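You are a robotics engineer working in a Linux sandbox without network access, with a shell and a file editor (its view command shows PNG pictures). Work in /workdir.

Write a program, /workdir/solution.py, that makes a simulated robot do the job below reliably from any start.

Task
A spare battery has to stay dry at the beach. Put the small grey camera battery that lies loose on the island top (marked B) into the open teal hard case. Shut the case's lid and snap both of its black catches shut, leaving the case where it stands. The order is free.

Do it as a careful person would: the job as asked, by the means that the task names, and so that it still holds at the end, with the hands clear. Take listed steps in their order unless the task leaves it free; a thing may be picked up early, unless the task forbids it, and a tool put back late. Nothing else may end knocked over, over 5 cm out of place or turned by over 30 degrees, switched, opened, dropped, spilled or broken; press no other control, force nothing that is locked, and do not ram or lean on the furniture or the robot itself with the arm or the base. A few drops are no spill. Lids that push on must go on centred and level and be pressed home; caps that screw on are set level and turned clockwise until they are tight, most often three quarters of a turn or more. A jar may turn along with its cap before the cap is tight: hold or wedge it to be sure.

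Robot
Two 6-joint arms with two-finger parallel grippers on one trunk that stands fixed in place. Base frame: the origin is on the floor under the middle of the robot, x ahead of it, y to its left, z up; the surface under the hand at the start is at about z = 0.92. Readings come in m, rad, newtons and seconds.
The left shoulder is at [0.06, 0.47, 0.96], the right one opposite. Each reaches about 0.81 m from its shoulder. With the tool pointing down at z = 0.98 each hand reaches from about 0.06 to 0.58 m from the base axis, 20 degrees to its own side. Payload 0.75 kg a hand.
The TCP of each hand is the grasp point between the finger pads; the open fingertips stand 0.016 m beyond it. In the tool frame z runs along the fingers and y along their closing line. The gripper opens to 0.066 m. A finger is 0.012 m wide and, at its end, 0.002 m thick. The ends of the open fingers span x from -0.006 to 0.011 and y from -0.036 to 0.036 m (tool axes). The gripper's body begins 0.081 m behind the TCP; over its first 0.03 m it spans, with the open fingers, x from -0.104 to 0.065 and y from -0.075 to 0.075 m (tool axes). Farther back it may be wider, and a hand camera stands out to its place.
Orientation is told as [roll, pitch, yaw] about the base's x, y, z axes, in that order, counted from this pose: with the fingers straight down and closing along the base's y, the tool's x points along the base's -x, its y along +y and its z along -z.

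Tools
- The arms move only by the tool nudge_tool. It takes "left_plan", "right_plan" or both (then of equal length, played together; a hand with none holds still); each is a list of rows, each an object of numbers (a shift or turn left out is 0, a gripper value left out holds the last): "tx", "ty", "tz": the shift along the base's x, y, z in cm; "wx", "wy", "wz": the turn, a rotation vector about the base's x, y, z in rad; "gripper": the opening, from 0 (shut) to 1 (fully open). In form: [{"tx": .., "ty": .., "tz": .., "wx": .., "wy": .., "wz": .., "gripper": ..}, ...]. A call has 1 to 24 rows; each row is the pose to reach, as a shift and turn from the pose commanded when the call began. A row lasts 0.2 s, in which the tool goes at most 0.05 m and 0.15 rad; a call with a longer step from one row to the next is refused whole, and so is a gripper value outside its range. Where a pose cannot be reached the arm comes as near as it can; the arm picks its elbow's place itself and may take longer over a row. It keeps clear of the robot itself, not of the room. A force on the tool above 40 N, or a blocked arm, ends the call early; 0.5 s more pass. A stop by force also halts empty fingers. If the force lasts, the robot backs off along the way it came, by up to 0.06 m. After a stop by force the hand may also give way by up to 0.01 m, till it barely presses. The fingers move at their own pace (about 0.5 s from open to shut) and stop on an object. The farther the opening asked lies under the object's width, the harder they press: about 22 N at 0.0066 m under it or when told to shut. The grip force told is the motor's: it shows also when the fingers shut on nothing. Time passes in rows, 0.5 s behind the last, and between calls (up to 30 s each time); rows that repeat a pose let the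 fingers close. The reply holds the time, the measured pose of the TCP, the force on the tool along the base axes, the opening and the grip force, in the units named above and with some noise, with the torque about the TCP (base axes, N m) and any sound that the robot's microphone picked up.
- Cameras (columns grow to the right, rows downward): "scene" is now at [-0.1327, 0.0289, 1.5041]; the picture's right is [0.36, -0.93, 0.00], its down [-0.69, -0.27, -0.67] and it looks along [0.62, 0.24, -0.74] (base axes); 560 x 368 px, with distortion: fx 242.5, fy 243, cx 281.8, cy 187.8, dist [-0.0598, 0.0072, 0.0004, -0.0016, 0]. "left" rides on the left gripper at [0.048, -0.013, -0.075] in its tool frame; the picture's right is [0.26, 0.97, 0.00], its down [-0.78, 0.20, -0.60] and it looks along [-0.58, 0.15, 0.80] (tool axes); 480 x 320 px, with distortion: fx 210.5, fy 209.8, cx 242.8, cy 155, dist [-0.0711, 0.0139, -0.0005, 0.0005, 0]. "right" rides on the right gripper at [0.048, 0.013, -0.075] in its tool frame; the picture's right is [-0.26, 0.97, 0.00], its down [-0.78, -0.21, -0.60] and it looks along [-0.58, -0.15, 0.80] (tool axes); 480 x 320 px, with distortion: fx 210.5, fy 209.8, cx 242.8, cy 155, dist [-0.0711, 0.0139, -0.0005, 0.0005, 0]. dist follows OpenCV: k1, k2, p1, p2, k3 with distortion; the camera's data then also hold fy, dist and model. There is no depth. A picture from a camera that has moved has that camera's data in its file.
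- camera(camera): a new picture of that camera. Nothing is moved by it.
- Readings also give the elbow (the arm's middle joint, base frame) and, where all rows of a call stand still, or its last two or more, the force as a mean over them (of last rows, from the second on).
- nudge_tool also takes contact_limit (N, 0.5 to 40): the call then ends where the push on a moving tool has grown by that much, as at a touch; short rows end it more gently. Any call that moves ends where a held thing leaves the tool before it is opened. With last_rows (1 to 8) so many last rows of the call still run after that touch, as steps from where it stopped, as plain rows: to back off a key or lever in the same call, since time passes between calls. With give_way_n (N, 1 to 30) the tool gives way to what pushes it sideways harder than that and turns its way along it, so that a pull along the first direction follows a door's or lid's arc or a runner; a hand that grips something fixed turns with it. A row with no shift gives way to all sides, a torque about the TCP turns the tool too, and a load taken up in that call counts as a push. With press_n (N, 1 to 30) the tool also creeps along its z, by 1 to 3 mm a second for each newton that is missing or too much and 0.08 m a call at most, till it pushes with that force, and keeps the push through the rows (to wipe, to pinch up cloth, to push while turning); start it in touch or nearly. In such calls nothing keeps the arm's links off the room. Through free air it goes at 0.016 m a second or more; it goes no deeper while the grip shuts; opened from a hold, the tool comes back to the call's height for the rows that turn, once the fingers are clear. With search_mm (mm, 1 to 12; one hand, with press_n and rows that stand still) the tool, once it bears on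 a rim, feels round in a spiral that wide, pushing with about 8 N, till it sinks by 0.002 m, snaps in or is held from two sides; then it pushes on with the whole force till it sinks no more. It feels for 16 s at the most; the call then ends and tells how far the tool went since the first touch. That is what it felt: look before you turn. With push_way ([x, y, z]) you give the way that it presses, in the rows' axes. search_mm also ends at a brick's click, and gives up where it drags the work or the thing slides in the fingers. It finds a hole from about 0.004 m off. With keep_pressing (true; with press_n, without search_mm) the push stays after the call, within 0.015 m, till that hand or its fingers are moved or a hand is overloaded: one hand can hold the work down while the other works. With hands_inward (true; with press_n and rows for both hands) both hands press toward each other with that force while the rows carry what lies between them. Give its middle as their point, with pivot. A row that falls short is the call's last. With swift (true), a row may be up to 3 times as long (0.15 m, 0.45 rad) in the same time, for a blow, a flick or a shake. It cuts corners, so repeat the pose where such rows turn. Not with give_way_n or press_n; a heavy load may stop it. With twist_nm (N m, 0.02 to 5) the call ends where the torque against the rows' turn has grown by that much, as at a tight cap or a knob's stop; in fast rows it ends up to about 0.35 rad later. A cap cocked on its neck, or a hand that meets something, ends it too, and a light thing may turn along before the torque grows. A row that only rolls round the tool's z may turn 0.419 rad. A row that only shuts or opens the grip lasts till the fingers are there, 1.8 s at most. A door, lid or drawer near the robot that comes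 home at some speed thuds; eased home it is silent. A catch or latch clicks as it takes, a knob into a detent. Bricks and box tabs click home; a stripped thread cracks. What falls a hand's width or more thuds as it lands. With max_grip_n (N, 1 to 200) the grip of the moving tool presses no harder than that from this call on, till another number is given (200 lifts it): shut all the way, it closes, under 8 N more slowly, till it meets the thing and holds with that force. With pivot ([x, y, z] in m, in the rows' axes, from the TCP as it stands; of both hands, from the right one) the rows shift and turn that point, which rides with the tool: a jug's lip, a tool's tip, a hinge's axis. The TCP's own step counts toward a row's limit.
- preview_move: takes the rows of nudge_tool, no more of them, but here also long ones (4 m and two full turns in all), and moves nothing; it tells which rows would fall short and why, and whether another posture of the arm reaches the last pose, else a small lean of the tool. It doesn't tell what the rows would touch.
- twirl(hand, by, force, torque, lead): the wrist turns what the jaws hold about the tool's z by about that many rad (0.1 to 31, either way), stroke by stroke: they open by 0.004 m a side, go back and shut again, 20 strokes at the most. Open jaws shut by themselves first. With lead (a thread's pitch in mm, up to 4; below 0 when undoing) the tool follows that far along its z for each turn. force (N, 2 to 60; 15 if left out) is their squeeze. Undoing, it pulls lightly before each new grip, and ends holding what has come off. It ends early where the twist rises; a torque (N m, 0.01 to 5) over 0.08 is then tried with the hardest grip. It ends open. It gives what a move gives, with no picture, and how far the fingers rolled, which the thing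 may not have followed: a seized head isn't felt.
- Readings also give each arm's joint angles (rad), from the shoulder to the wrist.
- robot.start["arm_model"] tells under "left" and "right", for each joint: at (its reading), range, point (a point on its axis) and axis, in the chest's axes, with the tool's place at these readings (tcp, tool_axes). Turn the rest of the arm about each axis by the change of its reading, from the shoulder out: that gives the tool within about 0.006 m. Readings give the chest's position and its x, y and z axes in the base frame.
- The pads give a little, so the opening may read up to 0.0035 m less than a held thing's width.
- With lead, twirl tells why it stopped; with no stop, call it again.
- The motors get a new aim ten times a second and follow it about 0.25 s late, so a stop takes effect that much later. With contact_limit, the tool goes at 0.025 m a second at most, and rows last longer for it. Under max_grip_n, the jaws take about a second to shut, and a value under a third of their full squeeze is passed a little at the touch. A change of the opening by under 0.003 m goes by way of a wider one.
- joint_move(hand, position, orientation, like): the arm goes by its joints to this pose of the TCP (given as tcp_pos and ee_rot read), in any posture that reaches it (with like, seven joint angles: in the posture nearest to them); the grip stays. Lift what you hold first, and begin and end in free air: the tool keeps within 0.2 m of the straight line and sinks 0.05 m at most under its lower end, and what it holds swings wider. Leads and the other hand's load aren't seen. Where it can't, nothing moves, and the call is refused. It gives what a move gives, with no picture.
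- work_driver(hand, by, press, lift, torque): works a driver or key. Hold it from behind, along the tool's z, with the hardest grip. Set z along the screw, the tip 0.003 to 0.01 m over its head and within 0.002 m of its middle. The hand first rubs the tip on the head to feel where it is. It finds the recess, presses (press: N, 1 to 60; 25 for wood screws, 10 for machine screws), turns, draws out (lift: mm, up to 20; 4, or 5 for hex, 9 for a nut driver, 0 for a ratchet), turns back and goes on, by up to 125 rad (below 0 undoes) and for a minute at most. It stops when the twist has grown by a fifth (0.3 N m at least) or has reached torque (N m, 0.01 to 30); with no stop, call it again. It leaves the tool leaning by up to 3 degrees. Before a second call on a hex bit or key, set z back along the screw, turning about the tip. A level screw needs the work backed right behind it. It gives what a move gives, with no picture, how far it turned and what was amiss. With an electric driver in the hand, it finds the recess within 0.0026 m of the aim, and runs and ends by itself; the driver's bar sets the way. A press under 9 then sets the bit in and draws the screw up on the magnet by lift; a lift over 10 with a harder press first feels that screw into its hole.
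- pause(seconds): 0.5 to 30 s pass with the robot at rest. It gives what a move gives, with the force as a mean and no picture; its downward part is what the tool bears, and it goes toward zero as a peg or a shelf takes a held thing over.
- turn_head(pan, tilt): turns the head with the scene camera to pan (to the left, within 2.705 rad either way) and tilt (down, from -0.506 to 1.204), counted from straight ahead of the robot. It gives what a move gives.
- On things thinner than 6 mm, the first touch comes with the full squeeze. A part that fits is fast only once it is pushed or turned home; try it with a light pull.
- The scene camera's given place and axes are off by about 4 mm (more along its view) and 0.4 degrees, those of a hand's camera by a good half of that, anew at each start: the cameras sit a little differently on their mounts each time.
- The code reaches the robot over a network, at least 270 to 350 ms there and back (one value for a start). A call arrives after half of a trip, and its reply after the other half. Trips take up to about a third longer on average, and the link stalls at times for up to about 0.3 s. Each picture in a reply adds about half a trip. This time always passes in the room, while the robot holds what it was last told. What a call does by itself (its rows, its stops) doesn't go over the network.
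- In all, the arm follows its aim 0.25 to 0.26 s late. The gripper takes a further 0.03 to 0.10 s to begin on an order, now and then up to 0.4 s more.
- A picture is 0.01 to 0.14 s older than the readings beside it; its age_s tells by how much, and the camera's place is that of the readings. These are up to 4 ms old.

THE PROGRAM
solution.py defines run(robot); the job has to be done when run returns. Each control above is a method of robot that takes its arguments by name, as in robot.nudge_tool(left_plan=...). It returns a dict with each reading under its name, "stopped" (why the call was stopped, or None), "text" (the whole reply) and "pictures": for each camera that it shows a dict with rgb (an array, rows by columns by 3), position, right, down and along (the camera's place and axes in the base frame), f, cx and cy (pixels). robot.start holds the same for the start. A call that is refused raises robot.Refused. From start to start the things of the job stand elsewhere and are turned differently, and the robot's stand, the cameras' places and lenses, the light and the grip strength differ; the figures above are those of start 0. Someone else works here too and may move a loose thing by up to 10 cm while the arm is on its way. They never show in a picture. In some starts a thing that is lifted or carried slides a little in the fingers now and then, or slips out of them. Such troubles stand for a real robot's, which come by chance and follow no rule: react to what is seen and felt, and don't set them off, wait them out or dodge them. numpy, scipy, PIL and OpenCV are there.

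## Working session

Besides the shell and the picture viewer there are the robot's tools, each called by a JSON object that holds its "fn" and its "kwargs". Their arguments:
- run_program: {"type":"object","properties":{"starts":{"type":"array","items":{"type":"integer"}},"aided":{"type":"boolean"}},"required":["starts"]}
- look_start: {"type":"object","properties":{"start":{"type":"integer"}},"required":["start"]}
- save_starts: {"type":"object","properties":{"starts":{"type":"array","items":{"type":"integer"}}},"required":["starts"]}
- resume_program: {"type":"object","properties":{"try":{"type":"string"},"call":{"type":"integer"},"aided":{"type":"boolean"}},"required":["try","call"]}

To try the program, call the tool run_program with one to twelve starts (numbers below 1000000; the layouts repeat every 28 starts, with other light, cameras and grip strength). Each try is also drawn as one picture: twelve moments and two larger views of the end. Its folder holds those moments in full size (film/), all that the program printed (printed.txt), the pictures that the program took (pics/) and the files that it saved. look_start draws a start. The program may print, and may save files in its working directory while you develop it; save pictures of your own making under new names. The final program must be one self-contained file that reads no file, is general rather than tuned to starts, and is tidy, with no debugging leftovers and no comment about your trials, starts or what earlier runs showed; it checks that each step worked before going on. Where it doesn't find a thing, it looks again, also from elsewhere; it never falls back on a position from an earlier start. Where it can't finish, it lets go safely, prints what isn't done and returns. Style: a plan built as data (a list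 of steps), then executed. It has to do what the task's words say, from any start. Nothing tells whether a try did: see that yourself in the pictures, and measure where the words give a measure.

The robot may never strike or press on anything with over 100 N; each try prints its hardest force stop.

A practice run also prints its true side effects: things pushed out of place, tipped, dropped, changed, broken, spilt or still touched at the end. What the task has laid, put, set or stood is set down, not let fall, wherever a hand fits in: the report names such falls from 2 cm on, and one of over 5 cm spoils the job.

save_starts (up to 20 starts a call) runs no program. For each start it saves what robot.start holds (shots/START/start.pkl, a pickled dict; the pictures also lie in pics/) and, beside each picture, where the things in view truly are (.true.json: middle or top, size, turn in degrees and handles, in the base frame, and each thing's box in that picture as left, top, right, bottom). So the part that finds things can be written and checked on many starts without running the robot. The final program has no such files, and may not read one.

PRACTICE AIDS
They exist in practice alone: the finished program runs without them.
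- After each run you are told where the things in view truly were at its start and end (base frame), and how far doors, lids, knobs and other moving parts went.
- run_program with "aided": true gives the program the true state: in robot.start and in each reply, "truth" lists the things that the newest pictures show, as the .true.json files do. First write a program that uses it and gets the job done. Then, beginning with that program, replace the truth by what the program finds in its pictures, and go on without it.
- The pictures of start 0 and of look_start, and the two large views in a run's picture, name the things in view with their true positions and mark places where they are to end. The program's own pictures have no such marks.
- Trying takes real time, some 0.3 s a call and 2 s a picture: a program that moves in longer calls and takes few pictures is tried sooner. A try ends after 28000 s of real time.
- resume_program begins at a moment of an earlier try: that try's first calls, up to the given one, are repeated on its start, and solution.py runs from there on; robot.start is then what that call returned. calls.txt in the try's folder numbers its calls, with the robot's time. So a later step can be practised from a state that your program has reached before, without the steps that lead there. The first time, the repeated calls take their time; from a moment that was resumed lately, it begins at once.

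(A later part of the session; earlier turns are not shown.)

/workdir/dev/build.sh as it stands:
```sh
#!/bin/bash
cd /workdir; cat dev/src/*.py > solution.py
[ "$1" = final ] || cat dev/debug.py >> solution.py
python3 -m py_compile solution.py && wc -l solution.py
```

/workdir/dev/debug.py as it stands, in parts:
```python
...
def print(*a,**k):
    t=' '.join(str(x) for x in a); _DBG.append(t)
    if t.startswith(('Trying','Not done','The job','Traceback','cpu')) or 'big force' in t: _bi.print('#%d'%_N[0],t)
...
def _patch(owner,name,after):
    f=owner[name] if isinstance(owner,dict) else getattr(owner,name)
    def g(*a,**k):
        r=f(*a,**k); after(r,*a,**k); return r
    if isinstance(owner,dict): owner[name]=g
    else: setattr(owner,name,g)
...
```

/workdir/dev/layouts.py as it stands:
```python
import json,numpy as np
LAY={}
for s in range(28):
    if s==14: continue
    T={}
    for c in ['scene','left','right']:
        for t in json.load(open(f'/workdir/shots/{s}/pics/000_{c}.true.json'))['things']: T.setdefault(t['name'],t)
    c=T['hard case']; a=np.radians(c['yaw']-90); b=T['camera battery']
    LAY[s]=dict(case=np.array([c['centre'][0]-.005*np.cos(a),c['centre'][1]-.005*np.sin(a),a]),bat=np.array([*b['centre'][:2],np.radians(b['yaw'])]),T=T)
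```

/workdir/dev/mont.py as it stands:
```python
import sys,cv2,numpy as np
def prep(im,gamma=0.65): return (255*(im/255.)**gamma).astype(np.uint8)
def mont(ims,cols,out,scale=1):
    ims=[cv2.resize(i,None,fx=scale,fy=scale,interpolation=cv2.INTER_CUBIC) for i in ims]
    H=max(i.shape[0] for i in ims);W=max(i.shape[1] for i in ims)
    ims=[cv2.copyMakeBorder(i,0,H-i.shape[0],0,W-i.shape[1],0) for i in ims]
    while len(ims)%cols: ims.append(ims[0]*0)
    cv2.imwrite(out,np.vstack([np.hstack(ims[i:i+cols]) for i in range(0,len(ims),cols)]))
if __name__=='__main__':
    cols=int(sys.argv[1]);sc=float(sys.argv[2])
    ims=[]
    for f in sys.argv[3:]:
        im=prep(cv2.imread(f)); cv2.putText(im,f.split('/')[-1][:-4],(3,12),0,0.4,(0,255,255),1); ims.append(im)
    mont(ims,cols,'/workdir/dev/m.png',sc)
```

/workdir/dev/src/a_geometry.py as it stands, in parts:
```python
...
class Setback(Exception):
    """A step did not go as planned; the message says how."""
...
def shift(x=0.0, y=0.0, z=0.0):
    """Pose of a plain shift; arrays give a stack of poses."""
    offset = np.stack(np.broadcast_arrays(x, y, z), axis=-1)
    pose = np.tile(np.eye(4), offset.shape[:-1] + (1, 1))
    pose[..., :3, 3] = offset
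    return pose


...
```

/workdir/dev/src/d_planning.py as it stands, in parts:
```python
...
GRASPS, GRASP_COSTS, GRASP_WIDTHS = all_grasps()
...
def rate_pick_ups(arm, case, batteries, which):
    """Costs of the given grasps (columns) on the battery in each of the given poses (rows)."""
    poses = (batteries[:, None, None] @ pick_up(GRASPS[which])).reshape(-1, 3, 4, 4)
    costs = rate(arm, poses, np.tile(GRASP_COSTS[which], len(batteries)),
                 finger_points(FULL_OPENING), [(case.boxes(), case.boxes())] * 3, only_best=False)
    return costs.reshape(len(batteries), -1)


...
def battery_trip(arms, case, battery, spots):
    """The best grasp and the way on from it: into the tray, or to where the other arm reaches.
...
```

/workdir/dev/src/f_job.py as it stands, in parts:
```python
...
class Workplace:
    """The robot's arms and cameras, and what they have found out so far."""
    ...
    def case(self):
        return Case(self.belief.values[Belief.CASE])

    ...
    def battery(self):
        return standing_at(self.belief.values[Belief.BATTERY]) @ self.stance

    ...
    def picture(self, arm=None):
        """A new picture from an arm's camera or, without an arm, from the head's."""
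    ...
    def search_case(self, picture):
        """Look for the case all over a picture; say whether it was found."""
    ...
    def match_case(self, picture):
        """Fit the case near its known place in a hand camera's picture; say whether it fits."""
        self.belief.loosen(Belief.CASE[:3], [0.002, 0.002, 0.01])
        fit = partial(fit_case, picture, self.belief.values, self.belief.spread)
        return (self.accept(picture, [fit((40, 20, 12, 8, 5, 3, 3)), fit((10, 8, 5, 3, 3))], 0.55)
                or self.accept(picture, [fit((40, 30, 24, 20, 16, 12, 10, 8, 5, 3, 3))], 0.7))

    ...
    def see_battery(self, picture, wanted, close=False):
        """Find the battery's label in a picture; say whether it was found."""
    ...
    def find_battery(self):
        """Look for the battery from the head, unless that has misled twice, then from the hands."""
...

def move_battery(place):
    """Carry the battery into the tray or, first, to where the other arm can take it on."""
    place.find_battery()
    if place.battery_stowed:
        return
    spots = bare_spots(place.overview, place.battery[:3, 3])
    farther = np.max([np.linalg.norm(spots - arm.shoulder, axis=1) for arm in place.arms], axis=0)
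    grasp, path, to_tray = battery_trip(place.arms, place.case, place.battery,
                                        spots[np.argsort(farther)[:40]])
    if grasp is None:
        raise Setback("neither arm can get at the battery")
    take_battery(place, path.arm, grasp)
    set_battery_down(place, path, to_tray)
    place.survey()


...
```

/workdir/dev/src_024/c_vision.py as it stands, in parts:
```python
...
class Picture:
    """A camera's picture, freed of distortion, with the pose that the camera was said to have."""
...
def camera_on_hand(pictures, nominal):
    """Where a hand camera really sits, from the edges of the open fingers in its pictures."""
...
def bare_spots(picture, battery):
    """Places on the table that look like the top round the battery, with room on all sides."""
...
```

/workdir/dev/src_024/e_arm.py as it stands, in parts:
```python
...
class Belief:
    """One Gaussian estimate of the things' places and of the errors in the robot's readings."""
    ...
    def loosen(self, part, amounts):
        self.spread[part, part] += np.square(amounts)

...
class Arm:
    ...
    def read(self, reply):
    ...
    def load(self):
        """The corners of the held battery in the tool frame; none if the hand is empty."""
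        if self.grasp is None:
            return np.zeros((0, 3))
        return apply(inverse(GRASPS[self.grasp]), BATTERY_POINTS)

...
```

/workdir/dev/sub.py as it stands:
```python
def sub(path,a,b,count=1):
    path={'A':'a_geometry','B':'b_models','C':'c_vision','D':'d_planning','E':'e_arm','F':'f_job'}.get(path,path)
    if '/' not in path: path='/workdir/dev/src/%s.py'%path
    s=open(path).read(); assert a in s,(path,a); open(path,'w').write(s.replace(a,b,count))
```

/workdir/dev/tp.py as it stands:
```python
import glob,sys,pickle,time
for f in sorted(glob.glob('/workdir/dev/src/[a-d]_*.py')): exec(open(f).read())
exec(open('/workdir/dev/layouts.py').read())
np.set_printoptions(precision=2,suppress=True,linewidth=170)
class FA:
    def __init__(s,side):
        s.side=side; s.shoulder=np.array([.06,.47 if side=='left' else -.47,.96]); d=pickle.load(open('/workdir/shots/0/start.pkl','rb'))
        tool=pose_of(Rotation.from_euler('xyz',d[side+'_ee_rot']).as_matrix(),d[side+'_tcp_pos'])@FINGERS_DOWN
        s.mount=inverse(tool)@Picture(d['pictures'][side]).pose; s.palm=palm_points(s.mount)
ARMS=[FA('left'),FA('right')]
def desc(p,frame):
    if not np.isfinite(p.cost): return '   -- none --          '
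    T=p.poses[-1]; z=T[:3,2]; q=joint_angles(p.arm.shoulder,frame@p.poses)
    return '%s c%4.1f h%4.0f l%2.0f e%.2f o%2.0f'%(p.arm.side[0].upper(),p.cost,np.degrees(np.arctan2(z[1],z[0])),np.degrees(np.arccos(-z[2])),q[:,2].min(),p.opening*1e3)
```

View /workdir/dev/m.png

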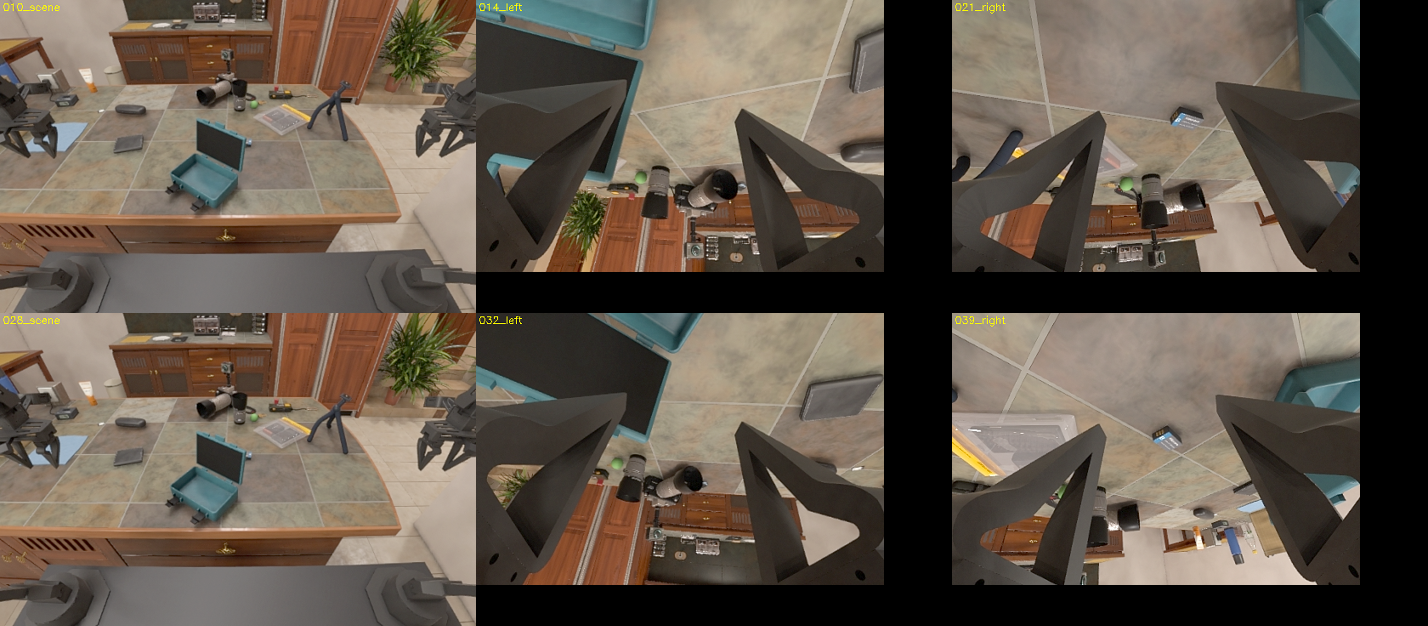

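```bash
cd /workdir; cat > dev/f5.py <<'EOF'
exec(open('/workdir/dev/tp.py').read())
for f in sorted(glob.glob('/workdir/dev/src/[e-f]_*.py')): exec(open(f).read())
import json; from PIL import Image
def pic(path):
    d=json.load(open(path+'.json')); d['rgb']=np.array(Image.open(path+'.png').convert('RGB')); return d
R='/workdir/runs/025_start11205/pics/'
d0=pickle.load(open('/workdir/shots/0/start.pkl','rb'))
class Rob:
    start=d0; nxt=None
    def camera(s,camera): return {'pictures':{camera:pic(R+s.nxt)}}
rob=Rob(); W=Workplace(rob)
for a,ns in zip(W.arms,(('000_left','006_left'),('000_right','007_right'))):
    a.mount=camera_on_hand([Picture(pic(R+n)) for n in ns],a.nominal_mount); a.parked=True
print('true',LAY[5]['case'],LAY[5]['bat'])
for sc,l,r in (('010_scene','014_left','021_right'),('028_scene','032_left','039_right')):
    rob.nxt=sc; W.overview=W.picture(); print(W.search_case(W.overview),W.case.values,'head sees',W.see_battery(W.overview,W.on_table))
    for a,n in zip(W.arms,(l,r)):
        rob.nxt=n; P=W.picture(a); print(n,W.match_case(P),W.see_battery(P,W.on_table),(W.belief.values[6:9]*1e3).round(),(W.belief.values[a.part]*1e3).round())
    spots=bare_spots(W.overview,W.battery[:3,3]); print('spots',len(spots))
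    print('pick',[rate_pick_ups(a,W.case,W.battery[None],np.arange(len(GRASPS))).min() for a in W.arms])
    farther=np.max([np.linalg.norm(spots-a.shoulder,axis=1) for a in W.arms],axis=0); sp=spots[np.argsort(farther)[:40]]
    if len(sp): print(sp.min(0),sp.max(0))
    g,p,tt=battery_trip(W.arms,W.case,W.battery,sp); print(g,p.cost,tt)
EOF
python3 dev/f5.py
```

```text
true [ 0.39  0.12 -3.75] [ 0.6  -0.03  1.43]
True [0.38 0.12 2.54 1.78 1.4  1.41] head sees False
014_left True False [0. 0. 0.] [ 1. -2.  1. 17. 25. 25.]
021_right True True [ 630.   -4. 1412.] [  7.  -3.  -4.  19. -13. -36.]
spots 503
pick [np.float64(inf), np.float64(inf)]
[ 0.29 -0.15  0.92] [ 0.47 -0.03  0.92]
None inf False
True [0.38 0.12 2.54 1.78 1.4  1.42] head sees False
032_left True False [ 628.   -4. 1412.] [-0. -0. -4. 16. 30. 28.]
039_right True True [ 611.  -12. 1427.] [  4. -12.  -7.  27.  14. -49.]
spots 506
pick [np.float64(inf), np.float64(4.304480330548005)]
[ 0.29 -0.15  0.92] [ 0.47 -0.03  0.92]
87 1.805934111299158 False
```

```bash
cd /workdir; sed 's/W.see_battery(P,W.on_table)/W.see_battery(P,W.on_table,True)/' dev/f5.py > dev/f5b.py; python3 dev/f5b.py; ls -d runs/*start* | awk -F start '{if ($2%28==5) print}' | tr '\n' ' '; python3 - <<'EOF'
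import glob,os
# runs in which a hand picture comes before the first pair of grasp looks
for r in sorted(glob.glob('/workdir/runs/01[5-9]_*')+glob.glob('/workdir/runs/02*_*')):
    p=r+'/dbg.txt'
    if os.path.exists(p):
        t=open(p).read()
        if 'battery False' in t: print(os.path.basename(r),t.count('battery False'),end='; ')
EOF
```

```text
true [ 0.39  0.12 -3.75] [ 0.6  -0.03  1.43]
True [0.38 0.12 2.54 1.78 1.4  1.41] head sees False
014_left True False [0. 0. 0.] [ 1. -2.  1. 17. 25. 25.]
021_right True True [ 626.   -5. 1405.] [  6.   1.  -2.  24. -19. -33.]
spots 509
pick [np.float64(inf), np.float64(inf)]
[ 0.29 -0.15  0.92] [ 0.47 -0.03  0.92]
None inf False
True [0.38 0.12 2.54 1.78 1.4  1.42] head sees False
032_left True False [ 625.   -5. 1405.] [-1. -0. -4. 16. 30. 28.]
039_right True True [ 614.   -8. 1419.] [  1.  -6.  -4.  37.   8. -52.]
spots 507
pick [np.float64(inf), np.float64(4.715289117434692)]
[ 0.31 -0.15  0.92] [ 0.47 -0.03  0.92]
87 1.815308001454015 False
runs/014_start5 runs/015_start5 runs/023_start2805 runs/025_start11205 015_start5 2; 019_start10 99; 019_start3 2; 019_start9 3; 022_start10 9; 022_start20 7; 
```

```bash
cd /workdir; python3 - <<'EOF'
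import sys; sys.path.insert(0,'/workdir/dev')
from sub import sub
sub('F','''def move_battery(place):
    """Carry the battery into the tray or, first, to where the other arm can take it on."""
    place.find_battery()
    if place.battery_stowed:
        return
    spots = bare_spots(place.overview, place.battery[:3, 3])
    farther = np.max([np.linalg.norm(spots - arm.shoulder, axis=1) for arm in place.arms], axis=0)
    grasp, path, to_tray = battery_trip(place.arms, place.case, place.battery,
                                        spots[np.argsort(farther)[:40]])
    if grasp is None:
        raise Setback("neither arm can get at the battery")
    take_battery''','''def choose_trip(place):
    """The battery's trip. If it seems just out of reach, head for a nearer spot and look there."""
    spots = bare_spots(place.overview, place.battery[:3, 3])
    farther = np.max([np.linalg.norm(spots - arm.shoulder, axis=1) for arm in place.arms], axis=0)
    for nearer in (0.0, 0.02, 0.04):
        grasp, path, to_tray = battery_trip(
            place.arms, place.case, shift(-nearer) @ place.battery, spots[np.argsort(farther)[:40]])
        if grasp is not None:
            place.belief.values[Belief.BATTERY[X]] -= nearer
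            place.belief.loosen(Belief.BATTERY[X], nearer)
            return grasp, path, to_tray
    raise Setback("neither arm can get at the battery")


def move_battery(place):
    """Carry the battery into the tray or, first, to where the other arm can take it on."""
    place.find_battery()
    if place.battery_stowed:
        return
    grasp, path, to_tray = choose_trip(place)
    take_battery''')
EOF
dev/build.sh; awk 'length>100' dev/src/*.py | wc -l
```

```text
1595 solution.py
0
```

{"fn": "run_program", "kwargs": {"starts": [11205], "aided": true}}

```text
start 11205: the program ran to its end; ended at 281 s after 157 calls; force stops 0; side effects: none; picture: runs/026_start11205/film.png
truly, at the start (base frame, m): camera battery middle [0.603, -0.029, 0.929], turned 82.0 degrees; hard case middle [0.383, 0.118, 0.945], turned -125.0 degrees; hard case lid middle [0.459, 0.065, 1.037], turned to 100.4 degrees (shut 0.0, open 120.0); left case catch middle [0.342, 0.213, 0.948], turned to 80.0 degrees (shut 0.0, open 80.0); right case catch middle [0.279, 0.123, 0.948], turned to 80.0 degrees (shut 0.0, open 80.0); tripod leg middle [0.64, -0.457, 0.95], turned to -0.0 degrees (shut -60.0, open 60.0); tripod leg middle [0.672, -0.442, 0.996], turned to -0.0 degrees (shut -60.0, open 60.0); tripod leg middle [0.705, -0.426, 1.042], turned to -0.0 degrees (shut -60.0, open 60.0); tripod head middle [0.722, -0.434, 1.132], turned to 12.0 degrees (shut -45.0, open 45.0); flexible tripod middle [0.73, -0.422, 1.096], turned -90.0 degrees
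truly, at the end (base frame, m): hard case middle [0.386, 0.116, 0.945], turned -125.0 degrees; hard case lid middle [0.389, 0.114, 0.977], turned to -0.0 degrees (shut 0.0, open 120.0); left case catch middle [0.36, 0.201, 0.969], turned to 0.0 degrees (shut 0.0, open 80.0); right case catch middle [0.297, 0.111, 0.969], turned to 0.0 degrees (shut 0.0, open 80.0); wallet middle [0.6, 0.456, 0.929], turned -76.0 degrees; tripod leg middle [0.64, -0.457, 0.95], turned to -0.0 degrees (shut -60.0, open 60.0); tripod leg middle [0.672, -0.442, 0.996], turned to -0.0 degrees (shut -60.0, open 60.0)
truly, parts that move: hard case lid turns from 0 (shut) to 120 (open) degrees: 100.4 at the start, -0 to 100.5 on the way, -0 at the end; left case catch turns from 0 (shut) to 80 (open) degrees: 80 at the start, 0 to 80 on the way, 0 at the end; right case catch turns from 0 (shut) to 80 (open) degrees: 80 at the start, 0 to 80 on the way, 0 at the end; tripod leg turns from -60 (shut) to 60 (open) degrees: -0 at the start, -0 to -0 on the way, -0 at the end; tripod leg turns from -60 (shut) to 60 (open) degrees: -0 at the start, -0 to -0 on the way, -0 at the end; tripod leg turns from -60 (shut) to 60 (open) degrees: -0 at the start, -0 to -0 on the way, -0 at the end; tripod head turns from -45 (shut) to 45 (open) degrees: 12 at the start, 12 to 12 on the way, 12 at the end; island top drawer slides from 0 (shut) to 380 (open) mm: 0 at the start, 0 to 0 on the way, 0 at the end
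#157 The job is done.
#157 cpu 28
```

```bash
cd /workdir; head -50 runs/026_start11205/dbg.txt | cut -c1-220
```

```text
== #0 get_ready
   #1 go_to left err [-1.3  2.3  3.6]
   #3 go_to right err [-1.3  1.1  2.6]
 #8 fit q [0.95, 0.95, 0.96, 0.95] hand shift case 0.384 0.121 145.7 ang [102.   80.1  80.8] err [-2.8  6.2] 0.7 true 100.4 80.0 80.0
== #8 move_battery
   label 0.65
 #8 battery False stance [0] 0.000 0.000 hand shift err [-603.   29.    0.] -82 tilt 0
  path left cost 0.2 heading -30 lean 20 open 0.066
   #10 go_to left err [-8.4 -6.8 -6. ]
 #11 fit q [0.87, 0.44] hand shift [ 5.1 -5.  -1.6] case 0.384 0.120 145.8 ang [101.9  80.1  80.8] err [-3.2  5. ] 0.8 true 100.4 80.0 80.0 dq[ 2. -1.  2. 15. 23. 23.]
   label 0.44
 #11 battery False stance [0] 0.000 0.000 hand shift [0. 0. 0.] err [-603.   29.    0.] -82 tilt 0
  path right cost 0.2 heading 30 lean 20 open 0.066
   #12 go_to left err [4.2 0.6 5.7]
   #15 go_to right err [-4.5  1.  -5.4]
 #16 fit q [1.0, 0.0] hand shift [ 6.5 -4.9  2.1] case 0.384 0.120 145.4 ang [101.8  80.2  80.8] err [-2.8  4.5] 0.4 true 100.4 80.0 80.0 dq[  7.  -2.  -2.  21.  -8. -36.]
   label 0.81
 #16 battery True stance [0] 0.623 -0.009 hand shift [-623.4    8.9    0. ] err [20.4 20.1  0. ] -1 tilt 0
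  path right cost 0.0 heading -20 lean 50 open 0.066
   #17 go_to right err [ 0.8 -3.4 -1.8]
   label 0.85
 #18 battery True stance [0] 0.604 -0.018 hand shift [23.9  7.1 -2.2] err [ 1.1 11.3  0. ] -2 tilt 0
   #20 glide {'step': 0.04} err [-0.   0.5 -0. ]
   label 0.81
 #21 battery True stance [0] 0.600 -0.017 hand shift [ 4.3 -0.7 -1.2] err [-3.4 12.   0. ] -3 tilt 0
   #24 settle err [1.  0.1 5.3]
   #27 glide {'touching': True} err [1.4 0.4 1.6]
   #28 grip 0.000 -> 0.0361 26N
   #29 glide {'step': 0.04} err [ -0.3   0.2 -13.7]
  path right cost 1.9 heading 115 lean 35 open 0.052
   #30 go_to right err [ 1.8  0.4 14.5]
   #31 settle err [0.6 0.  1.5]
   #32 glide {'step': 0.02} err [-0.2  0.7 -0.9]
   #33 glide {'step': 0.02, 'touching': True} err [-0.9  0.5 -0.1]
   #34 grip 0.052 -> 0.0518 0N
   #36 glide {'step': 0.025} err [-1.9 -0.5  1. ]
   #37 grip 0.066 -> 0.0661 0N
   #38 go_to right err [-0.6 -0.8  6.1]
 #40 fit q [0.96, 0.95, 0.95, 0.95] hand shift case 0.382 0.120 145.4 ang [101.9  80.3  81.6] err [-4.8  4.7] 0.4 true 100.4 80.0 80.0
== #40 move_battery
   label 0.90
 #40 battery True stance [0] 0.308 -0.063 hand shift err [-5.6  2.2  0. ] -1 tilt 0
  path left cost 0.0 heading 180 lean 20 open 0.066
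   #42 go_to left err [-10.1  -1.6 -11.8]
   label 0.89
 #43 battery True stance [0] 0.312 -0.061 hand shift [-4.3 -2.8 -0.7] err [-2.3  3.9  0. ] -0 tilt 0
   #45 glide {'step': 0.04} err [-0.4  0.2 -2.2]
   label 0.87
 #46 battery True stance [0] 0.311 -0.062 hand shift [ 0.9  0.3 -1. ] err [-2.9  3.4  0. ] -0 tilt 0
   #49 settle err [-0.7  0.1 -1.5]
```

```bash
cd /workdir; dev/build.sh >/dev/null; cat >> solution.py <<'EOF'

_sb2=Workplace.see_battery; _B=[1]
def _biased(s,pic,wanted,close=False):
    r=_sb2(s,pic,wanted,close)
    if r and not close and _B:
        _B.pop(); s.belief.values[6:8]=[0.642,0.003]; print('BIAS')
    return r
Workplace.see_battery=_biased
_patch(_G,'battery_trip',lambda r,a,c,b,s:print('   trip for',b[:2,3]*1e3,r[0],r[2]))
EOF
```

```text
(no output)
```

{"fn": "run_program", "kwargs": {"starts": [11205], "aided": true}}

```text
start 11205: the program ran to its end; ended at 281 s after 153 calls; force stops 0; side effects: none; picture: runs/027_start11205/film.png
truly, at the start (base frame, m): camera battery middle [0.603, -0.029, 0.929], turned 82.0 degrees; hard case middle [0.383, 0.118, 0.945], turned -125.0 degrees; hard case lid middle [0.459, 0.065, 1.037], turned to 100.4 degrees (shut 0.0, open 120.0); left case catch middle [0.342, 0.213, 0.948], turned to 80.0 degrees (shut 0.0, open 80.0); right case catch middle [0.279, 0.123, 0.948], turned to 80.0 degrees (shut 0.0, open 80.0); tripod leg middle [0.64, -0.457, 0.95], turned to -0.0 degrees (shut -60.0, open 60.0); tripod leg middle [0.672, -0.442, 0.996], turned to -0.0 degrees (shut -60.0, open 60.0); tripod leg middle [0.705, -0.426, 1.042], turned to -0.0 degrees (shut -60.0, open 60.0); tripod head middle [0.722, -0.434, 1.132], turned to 12.0 degrees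 (shut -45.0, open 45.0); flexible tripod middle [0.73, -0.422, 1.096], turned -90.0 degrees
truly, at the end (base frame, m): hard case middle [0.386, 0.114, 0.945], turned -124.0 degrees; hard case lid middle [0.389, 0.112, 0.977], turned to -0.0 degrees (shut 0.0, open 120.0); left case catch middle [0.359, 0.199, 0.969], turned to 0.0 degrees (shut 0.0, open 80.0); right case catch middle [0.297, 0.108, 0.969], turned to 0.0 degrees (shut 0.0, open 80.0); wallet middle [0.6, 0.456, 0.929], turned -76.0 degrees; tripod leg middle [0.64, -0.457, 0.95], turned to -0.0 degrees (shut -60.0, open 60.0); tripod leg middle [0.672, -0.442, 0.996], turned to -0.0 degrees (shut -60.0, open 60.0)
truly, parts that move: hard case lid turns from 0 (shut) to 120 (open) degrees: 100.4 at the start, -0 to 100.4 on the way, -0 at the end; left case catch turns from 0 (shut) to 80 (open) degrees: 80 at the start, 0 to 80 on the way, 0 at the end; right case catch turns from 0 (shut) to 80 (open) degrees: 80 at the start, 0 to 80 on the way, 0 at the end; tripod leg turns from -60 (shut) to 60 (open) degrees: -0 at the start, -0 to -0 on the way, -0 at the end; tripod leg turns from -60 (shut) to 60 (open) degrees: -0 at the start, -0 to -0 on the way, -0 at the end; tripod leg turns from -60 (shut) to 60 (open) degrees: -0 at the start, -0 to -0 on the way, -0 at the end; tripod head turns from -45 (shut) to 45 (open) degrees: 12 at the start, 12 to 12 on the way, 12 at the end; island top drawer slides from 0 (shut) to 380 (open) mm: 0 at the start, 0 to 0 on the way, 0 at the end
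#153 The job is done.
#153 cpu 29
```

```bash
cd /workdir; sed -n 16,34p runs/027_start11205/dbg.txt | cut -c1-200; dev/build.sh final; cp solution.py dev/final_028.py; grep -c "_DBG\|BIAS\|truth" solution.py
```

```text
 #16 fit q [0.98, 0.0] hand shift [ 6.4 -5.2  2.6] case 0.384 0.120 145.4 ang [101.9  80.2  80.8] err [-3.   4.7] 0.4 true 100.4 80.0 80.0 dq[  7.  -2.  -3.  21.  -9. -37.]
   label 0.80
 #16 battery True stance [0] 0.625 -0.008 hand shift [-624.7    8.     0. ] err [21.7 21.   0. ] -1 tilt 0
BIAS
   trip for [642.   3.] None False
   trip for [622.   3.] None False
   trip for [602.   3.] 87 False
  path right cost 0.0 heading -20 lean 50 open 0.066
   #17 go_to right err [ 2.1 -3.  -0.4]
   label 0.84
 #18 battery True stance [0] 0.603 -0.004 hand shift [-3.   9.   2.6] err [-0.2 25.2  0. ] -1 tilt 0
   #20 glide {'step': 0.04} err [-0.3  0.2 -1.6]
   label 0.75
 #21 battery True stance [0] 0.592 -0.010 hand shift [ 9.5  7.6 -5.6] err [-11.1  19.4   0. ] -1 tilt 0
   #23 settle err [-0.7 -0.2 -0.1]
   #26 glide {'touching': True} err [-1.5 -0.4  1.3]
   #27 grip 0.000 -> 0.0367 25N
   #28 glide {'step': 0.04} err [  0.1   0.3 -12.4]
  path right cost 1.8 heading 115 lean 35 open 0.052
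1509 solution.py
0
```

{"fn": "run_program", "kwargs": {"starts": [11209,11210,11211,11212,11213,11215,11216,11217,11218]}}

```text
start 11209: the program ran to its end; ended at 211 s after 122 calls; force stops 0; side effects: none; picture: runs/028_start11209/film.png
truly, at the start (base frame, m): camera battery middle [0.621, -0.312, 0.929], turned 14.0 degrees; hard case middle [0.457, 0.016, 0.945], turned 4.0 degrees; hard case lid middle [0.451, 0.109, 1.037], turned to 100.4 degrees (shut 0.0, open 120.0); left case catch middle [0.409, -0.076, 0.948], turned to 80.0 degrees (shut 0.0, open 80.0); right case catch middle [0.519, -0.068, 0.948], turned to 80.0 degrees (shut 0.0, open 80.0)
truly, at the end (base frame, m): hard case middle [0.459, 0.015, 0.945], turned 4.0 degrees; hard case lid middle [0.458, 0.019, 0.977], turned to -0.0 degrees (shut 0.0, open 120.0); left case catch middle [0.409, -0.059, 0.969], turned to 0.0 degrees (shut 0.0, open 80.0); right case catch middle [0.519, -0.05, 0.969], turned to 0.1 degrees (shut 0.0, open 80.0)
truly, parts that move: hard case lid turns from 0 (shut) to 120 (open) degrees: 100.4 at the start, -0 to 100.4 on the way, -0 at the end; left case catch turns from 0 (shut) to 80 (open) degrees: 80 at the start, 0 to 80 on the way, 0 at the end; right case catch turns from 0 (shut) to 80 (open) degrees: 80 at the start, 0.1 to 80 on the way, 0.1 at the end; tripod leg turns from -60 (shut) to 60 (open) degrees: 0 at the start, 0 to 0 on the way, 0 at the end; tripod leg turns from -60 (shut) to 60 (open) degrees: -0 at the start, -0 to -0 on the way, -0 at the end; island top drawer slides from 0 (shut) to 380 (open) mm: 0 at the start, 0 to 0 on the way, 0 at the end; tripod leg turns from -60 (shut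) to 60 (open) degrees: -0 at the start, -0 to -0 on the way, -0 at the end; tripod leg turns from -60 (shut) to 60 (open) degrees: -0 at the start, -0 to -0 on the way, -0 at the end
The job is done.

start 11210: the program ran to its end; ended at 278 s after 155 calls; force stops 0; side effects: none; picture: runs/028_start11210/film.png
truly, at the start (base frame, m): camera battery middle [0.518, -0.318, 0.929], turned 66.0 degrees; hard case middle [0.504, -0.08, 0.945], turned -63.0 degrees; hard case lid middle [0.586, -0.039, 1.037], turned to 100.4 degrees (shut 0.0, open 120.0); left case catch middle [0.4, -0.071, 0.948], turned to 80.0 degrees (shut 0.0, open 80.0); right case catch middle [0.45, -0.169, 0.948], turned to 80.0 degrees (shut 0.0, open 80.0); wallet middle [0.53, 0.19, 0.929], turned -76.0 degrees
truly, at the end (base frame, m): hard case middle [0.512, -0.077, 0.945], turned -63.0 degrees; hard case lid middle [0.515, -0.075, 0.977], turned to -0.0 degrees (shut 0.0, open 120.0); left case catch middle [0.424, -0.06, 0.969], turned to 0.0 degrees (shut 0.0, open 80.0); right case catch middle [0.474, -0.158, 0.969], turned to 0.0 degrees (shut 0.0, open 80.0)
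truly, parts that move: hard case lid turns from 0 (shut) to 120 (open) degrees: 100.4 at the start, -0 to 100.4 on the way, -0 at the end; left case catch turns from 0 (shut) to 80 (open) degrees: 80 at the start, 0 to 80 on the way, 0 at the end; right case catch turns from 0 (shut) to 80 (open) degrees: 80 at the start, 0 to 80 on the way, 0 at the end; tripod leg turns from -60 (shut) to 60 (open) degrees: 0 at the start, 0 to 0 on the way, 0 at the end; tripod leg turns from -60 (shut) to 60 (open) degrees: -0 at the start, -0 to -0 on the way, -0 at the end; tripod leg turns from -60 (shut) to 60 (open) degrees: -0 at the start, -0 to -0 on the way, -0 at the end; tripod leg turns from -60 (shut) to 60 (open) degrees: -0 at the start, -0 to -0 on the way, -0 at the end; tripod leg turns from -60 (shut) to 60 (open) degrees: -0 at the start, -0 to -0 on the way, -0 at the end
The job is done.

start 11211: the program ran to its end; ended at 257 s after 147 calls; force stops 0; side effects: none; picture: runs/028_start11211/film.png
truly, at the start (base frame, m): camera battery middle [0.525, -0.139, 0.929], turned 144.0 degrees; hard case middle [0.422, 0.129, 0.945], turned 151.0 degrees; hard case lid middle [0.377, 0.048, 1.037], turned to 100.4 degrees (shut 0.0, open 120.0); left case catch middle [0.513, 0.179, 0.948], turned to 80.0 degrees (shut 0.0, open 80.0); right case catch middle [0.417, 0.233, 0.948], turned to 80.0 degrees (shut 0.0, open 80.0)
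truly, at the end (base frame, m): hard case middle [0.42, 0.129, 0.945], turned 151.0 degrees; hard case lid middle [0.418, 0.125, 0.977], turned to -0.0 degrees (shut 0.0, open 120.0); left case catch middle [0.502, 0.163, 0.969], turned to 0.0 degrees (shut 0.0, open 80.0); right case catch middle [0.406, 0.217, 0.969], turned to 0.0 degrees (shut 0.0, open 80.0); wallet middle [0.6, 0.395, 0.929], turned -76.0 degrees
truly, parts that move: hard case lid turns from 0 (shut) to 120 (open) degrees: 100.4 at the start, -0 to 100.5 on the way, -0 at the end; left case catch turns from 0 (shut) to 80 (open) degrees: 80 at the start, 0 to 80 on the way, 0 at the end; right case catch turns from 0 (shut) to 80 (open) degrees: 80 at the start, 0 to 80 on the way, 0 at the end; tripod leg turns from -60 (shut) to 60 (open) degrees: -0 at the start, -0 to -0 on the way, -0 at the end; tripod leg turns from -60 (shut) to 60 (open) degrees: -0 at the start, -0 to -0 on the way, -0 at the end; tripod leg turns from -60 (shut) to 60 (open) degrees: -0 at the start, -0 to -0 on the way, -0 at the end; tripod leg turns from -60 (shut) to 60 (open) degrees: -0 at the start, -0 to -0 on the way, -0 at the end; tripod leg turns from -60 (shut) to 60 (open) degrees: 0 at the start, 0 to 0 on the way, 0 at the end
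The job is done.

start 11212: the program ran to its end; ended at 221 s after 123 calls; force stops 0; side effects: none; picture: runs/028_start11212/film.png
truly, at the start (base frame, m): camera battery middle [0.565, -0.343, 0.929], turned 72.0 degrees; hard case middle [0.42, -0.053, 0.945], turned 114.0 degrees; hard case lid middle [0.335, -0.09, 1.037], turned to 100.4 degrees (shut 0.0, open 120.0); left case catch middle [0.522, -0.068, 0.948], turned to 80.0 degrees (shut 0.0, open 80.0); right case catch middle [0.478, 0.033, 0.948], turned to 80.0 degrees (shut 0.0, open 80.0); tripod leg middle [0.69, -0.407, 0.95], turned to -0.0 degrees (shut -60.0, open 60.0)
truly, at the end (base frame, m): hard case middle [0.422, -0.053, 0.945], turned 113.0 degrees; hard case lid middle [0.418, -0.054, 0.977], turned to -0.0 degrees (shut 0.0, open 120.0); left case catch middle [0.508, -0.076, 0.969], turned to 0.1 degrees (shut 0.0, open 80.0); right case catch middle [0.465, 0.025, 0.969], turned to 0.0 degrees (shut 0.0, open 80.0)
truly, parts that move: hard case lid turns from 0 (shut) to 120 (open) degrees: 100.4 at the start, -0 to 100.4 on the way, -0 at the end; left case catch turns from 0 (shut) to 80 (open) degrees: 80 at the start, 0.1 to 80 on the way, 0.1 at the end; right case catch turns from 0 (shut) to 80 (open) degrees: 80 at the start, 0 to 80 on the way, 0 at the end; tripod leg turns from -60 (shut) to 60 (open) degrees: -0 at the start, -0 to -0 on the way, 0 at the end; tripod leg turns from -60 (shut) to 60 (open) degrees: -0 at the start, -0 to -0 on the way, -0 at the end; tripod leg turns from -60 (shut) to 60 (open) degrees: -0 at the start, -0 to -0 on the way, -0 at the end; tripod leg turns from -60 (shut) to 60 (open) degrees: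 -0 at the start, -0 to -0 on the way, -0 at the end; tripod leg turns from -60 (shut) to 60 (open) degrees: -0 at the start, -0 to -0 on the way, -0 at the end
The job is done.

start 11213: the program ran to its end; ended at 272 s after 152 calls; force stops 0; side effects: none; picture: runs/028_start11213/film.png
truly, at the start (base frame, m): camera battery middle [0.555, -0.078, 0.929], turned -115.0 degrees; hard case middle [0.502, 0.122, 0.945], turned -74.0 degrees; hard case lid middle [0.591, 0.147, 1.037], turned to 100.4 degrees (shut 0.0, open 120.0); left case catch middle [0.403, 0.151, 0.948], turned to 80.0 degrees (shut 0.0, open 80.0); right case catch middle [0.433, 0.045, 0.948], turned to 80.0 degrees (shut 0.0, open 80.0); wallet middle [0.583, 0.44, 0.929], turned -76.0 degrees
truly, at the end (base frame, m): hard case middle [0.504, 0.119, 0.945], turned -74.0 degrees; hard case lid middle [0.508, 0.12, 0.977], turned to -0.0 degrees (shut 0.0, open 120.0); left case catch middle [0.421, 0.152, 0.969], turned to 0.0 degrees (shut 0.0, open 80.0); right case catch middle [0.452, 0.047, 0.969], turned to 0.1 degrees (shut 0.0, open 80.0); wallet middle [0.583, 0.44, 0.929], turned -76.0 degrees
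truly, parts that move: hard case lid turns from 0 (shut) to 120 (open) degrees: 100.4 at the start, -0 to 100.4 on the way, -0 at the end; left case catch turns from 0 (shut) to 80 (open) degrees: 80 at the start, 0 to 80 on the way, 0 at the end; right case catch turns from 0 (shut) to 80 (open) degrees: 80 at the start, 0.1 to 80 on the way, 0.1 at the end; tripod leg turns from -60 (shut) to 60 (open) degrees: 0 at the start, 0 to 0 on the way, 0 at the end; tripod leg turns from -60 (shut) to 60 (open) degrees: -0 at the start, -0 to -0 on the way, -0 at the end; tripod leg turns from -60 (shut) to 60 (open) degrees: -0 at the start, -0 to -0 on the way, -0 at the end; tripod leg turns from -60 (shut) to 60 (open) degrees: -0 at the start, -0 to -0 on the way, -0 at the end; tripod leg turns from -60 (shut) to 60 (open) degrees: -0 at the start, -0 to -0 on the way, -0 at the end
The job is done.

start 11215: the program ran to its end; ended at 271 s after 146 calls; force stops 0; side effects: none; picture: runs/028_start11215/film.png
truly, at the start (base frame, m): camera battery middle [0.52, -0.23, 0.929], turned 145.0 degrees; hard case middle [0.587, 0.166, 0.945], turned -140.0 degrees; hard case lid middle [0.646, 0.095, 1.037], turned to 100.4 degrees (shut 0.0, open 120.0); left case catch middle [0.572, 0.268, 0.948], turned to 80.0 degrees (shut 0.0, open 80.0); right case catch middle [0.488, 0.198, 0.948], turned to 80.0 degrees (shut 0.0, open 80.0); tripod leg middle [0.69, -0.407, 0.95], turned to -0.0 degrees (shut -60.0, open 60.0)
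truly, at the end (base frame, m): hard case middle [0.585, 0.17, 0.945], turned -139.0 degrees; hard case lid middle [0.588, 0.167, 0.977], turned to -0.0 degrees (shut 0.0, open 120.0); left case catch middle [0.581, 0.259, 0.969], turned to 0.0 degrees (shut 0.0, open 80.0); right case catch middle [0.498, 0.187, 0.969], turned to 0.0 degrees (shut 0.0, open 80.0)
truly, parts that move: hard case lid turns from 0 (shut) to 120 (open) degrees: 100.4 at the start, -0 to 100.5 on the way, -0 at the end; left case catch turns from 0 (shut) to 80 (open) degrees: 80 at the start, -0 to 80 on the way, 0 at the end; right case catch turns from 0 (shut) to 80 (open) degrees: 80 at the start, 0 to 80 on the way, 0 at the end; tripod leg turns from -60 (shut) to 60 (open) degrees: -0 at the start, -0 to -0 on the way, 0 at the end; tripod leg turns from -60 (shut) to 60 (open) degrees: -0 at the start, -0 to -0 on the way, -0 at the end; tripod leg turns from -60 (shut) to 60 (open) degrees: 0 at the start, 0 to 0 on the way, 0 at the end; tripod leg turns from -60 (shut) to 60 (open) degrees: -0 at the start, -0 to -0 on the way, -0 at the end; tripod leg turns from -60 (shut) to 60 (open) degrees: -0 at the start, -0 to -0 on the way, -0 at the end
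The job is done.

start 11216: the program ran to its end; ended at 25 s after 18 calls; force stops 0; side effects: none; picture: runs/028_start11216/film.png
truly, at the start (base frame, m): camera battery middle [0.504, -0.106, 0.929], turned 108.0 degrees; hard case middle [0.511, 0.274, 0.945], turned -33.0 degrees; hard case lid middle [0.562, 0.352, 1.037], turned to 100.4 degrees (shut 0.0, open 120.0); left case catch middle [0.417, 0.23, 0.948], turned to 80.0 degrees (shut 0.0, open 80.0); right case catch middle [0.509, 0.17, 0.948], turned to 80.0 degrees (shut 0.0, open 80.0)
truly, at the end (base frame, m): camera battery middle [0.504, -0.106, 0.929], turned 108.0 degrees; hard case middle [0.511, 0.274, 0.945], turned -33.0 degrees; hard case lid middle [0.562, 0.352, 1.037], turned to 100.4 degrees (shut 0.0, open 120.0); left case catch middle [0.417, 0.23, 0.948], turned to 80.0 degrees (shut 0.0, open 80.0); right case catch middle [0.509, 0.17, 0.948], turned to 80.0 degrees (shut 0.0, open 80.0)
truly, parts that move: hard case lid turns from 0 (shut) to 120 (open) degrees: 100.4 at the start, 100.4 to 100.4 on the way, 100.4 at the end; left case catch turns from 0 (shut) to 80 (open) degrees: 80 at the start, 80 to 80 on the way, 80 at the end; right case catch turns from 0 (shut) to 80 (open) degrees: 80 at the start, 80 to 80 on the way, 80 at the end
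Trying to find the case: the case is not to be seen.
Trying to draw back: the case is not to be seen.
Trying to draw back: the case is not to be seen.
Trying to draw back: the case is not to be seen.
Trying to find the case: the case is not to be seen.
Trying to draw back: the case is not to be seen.
Trying to draw back: the case is not to be seen.
Trying to draw back: the case is not to be seen.
Not done: find the case; put the battery into the case

start 11217: the program ran to its end; ended at 218 s after 122 calls; force stops 0; side effects: none; picture: runs/028_start11217/film.png
truly, at the start (base frame, m): camera battery middle [0.495, -0.086, 0.929], turned -44.0 degrees; hard case middle [0.533, 0.221, 0.945], turned -1.0 degrees; hard case lid middle [0.534, 0.314, 1.037], turned to 100.4 degrees (shut 0.0, open 120.0); left case catch middle [0.477, 0.134, 0.948], turned to 80.0 degrees (shut 0.0, open 80.0); right case catch middle [0.587, 0.133, 0.948], turned to 80.0 degrees (shut 0.0, open 80.0)
truly, at the end (base frame, m): hard case middle [0.536, 0.219, 0.945], turned 0.0 degrees; hard case lid middle [0.536, 0.222, 0.977], turned to -0.0 degrees (shut 0.0, open 120.0); left case catch middle [0.481, 0.148, 0.969], turned to 0.0 degrees (shut 0.0, open 80.0); right case catch middle [0.591, 0.149, 0.969], turned to 0.1 degrees (shut 0.0, open 80.0); wallet middle [0.543, 0.49, 0.929], turned -76.0 degrees
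truly, parts that move: hard case lid turns from 0 (shut) to 120 (open) degrees: 100.4 at the start, -0 to 100.4 on the way, -0 at the end; left case catch turns from 0 (shut) to 80 (open) degrees: 80 at the start, 0 to 80 on the way, 0 at the end; right case catch turns from 0 (shut) to 80 (open) degrees: 80 at the start, 0.1 to 80 on the way, 0.1 at the end; island top drawer slides from 0 (shut) to 380 (open) mm: 0 at the start, 0 to 0 on the way, 0 at the end; tripod leg turns from -60 (shut) to 60 (open) degrees: 0 at the start, 0 to 0 on the way, 0 at the end; tripod leg turns from -60 (shut) to 60 (open) degrees: -0 at the start, -0 to -0 on the way, -0 at the end; tripod leg turns from -60 (shut) to 60 (open) degrees: -0 at the start, -0 to -0 on the way, -0 at the end; tripod leg turns from -60 (shut) to 60 (open) degrees: -0 at the start, -0 to -0 on the way, -0 at the end
The job is done.

start 11218: the program ran to its end; ended at 209 s after 123 calls; force stops 0; side effects: none; picture: runs/028_start11218/film.png
truly, at the start (base frame, m): camera battery middle [0.483, -0.208, 0.929], turned -140.0 degrees; hard case middle [0.413, 0.065, 0.945], turned -69.0 degrees; hard case lid middle [0.5, 0.099, 1.037], turned to 100.4 degrees (shut 0.0, open 120.0); left case catch middle [0.312, 0.084, 0.948], turned to 80.0 degrees (shut 0.0, open 80.0); right case catch middle [0.352, -0.018, 0.948], turned to 80.0 degrees (shut 0.0, open 80.0); wallet middle [0.6, 0.4, 0.929], turned -76.0 degrees; tripod leg middle [0.64, -0.357, 0.95], turned to -0.0 degrees (shut -60.0, open 60.0); tripod leg middle [0.672, -0.342, 0.996], turned to -0.0 degrees (shut -60.0, open 60.0); tripod head middle [0.722, -0.334, 1.132], turned to 12.0 degrees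 (shut -45.0, open 45.0); tripod leg middle [0.705, -0.326, 1.042], turned to -0.0 degrees (shut -60.0, open 60.0)
truly, at the end (base frame, m): hard case middle [0.414, 0.063, 0.945], turned -69.0 degrees; hard case lid middle [0.417, 0.064, 0.977], turned to -0.0 degrees (shut 0.0, open 120.0); left case catch middle [0.328, 0.088, 0.969], turned to 0.0 degrees (shut 0.0, open 80.0); right case catch middle [0.368, -0.014, 0.969], turned to 0.0 degrees (shut 0.0, open 80.0); wallet middle [0.6, 0.4, 0.929], turned -76.0 degrees
truly, parts that move: hard case lid turns from 0 (shut) to 120 (open) degrees: 100.4 at the start, -0 to 100.4 on the way, -0 at the end; left case catch turns from 0 (shut) to 80 (open) degrees: 80 at the start, 0 to 80 on the way, 0 at the end; right case catch turns from 0 (shut) to 80 (open) degrees: 80 at the start, 0 to 80 on the way, 0 at the end; tripod leg turns from -60 (shut) to 60 (open) degrees: -0 at the start, -0 to -0 on the way, -0 at the end; tripod leg turns from -60 (shut) to 60 (open) degrees: -0 at the start, -0 to -0 on the way, -0 at the end; tripod head turns from -45 (shut) to 45 (open) degrees: 12 at the start, 12 to 12 on the way, 12 at the end; tripod leg turns from -60 (shut) to 60 (open) degrees: -0 at the start, -0 to -0 on the way, -0 at the end; tripod leg turns from -60 (shut) to 60 (open) degrees: 0 at the start, 0 to 0 on the way, 0 at the end
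The job is done.
```

```bash
cd /workdir
ls runs/028_start11216/pics/*.png | xargs -n1 basename | tr '\n' ' '; cat runs/028_start11216/calls.txt | tr '\n' ';'; f=$(ls runs/028_start11216/pics/*scene.png | sed -n 2p); python3 dev/mont.py 1 2 $f
```

```text
000_left.png 000_right.png 000_scene.png 006_left.png 007_right.png 009_scene.png 010_scene.png 011_scene.png 012_scene.png 013_left.png 014_right.png 016_scene.png 017_scene.png 018_scene.png 019_scene.png 1 3.0 s nudge_tool;2 5.0 s nudge_tool;3 7.5 s nudge_tool;4 8.5 s nudge_tool;5 8.8 s camera;6 9.3 s camera;7 11.0 s turn_head;8 11.3 s camera;9 12.9 s camera;10 14.5 s camera;11 16.0 s camera;12 17.6 s camera;13 18.1 s camera;14 19.6 s turn_head;15 19.9 s camera;16 21.5 s camera;17 23.2 s camera;18 24.9 s camera;
```

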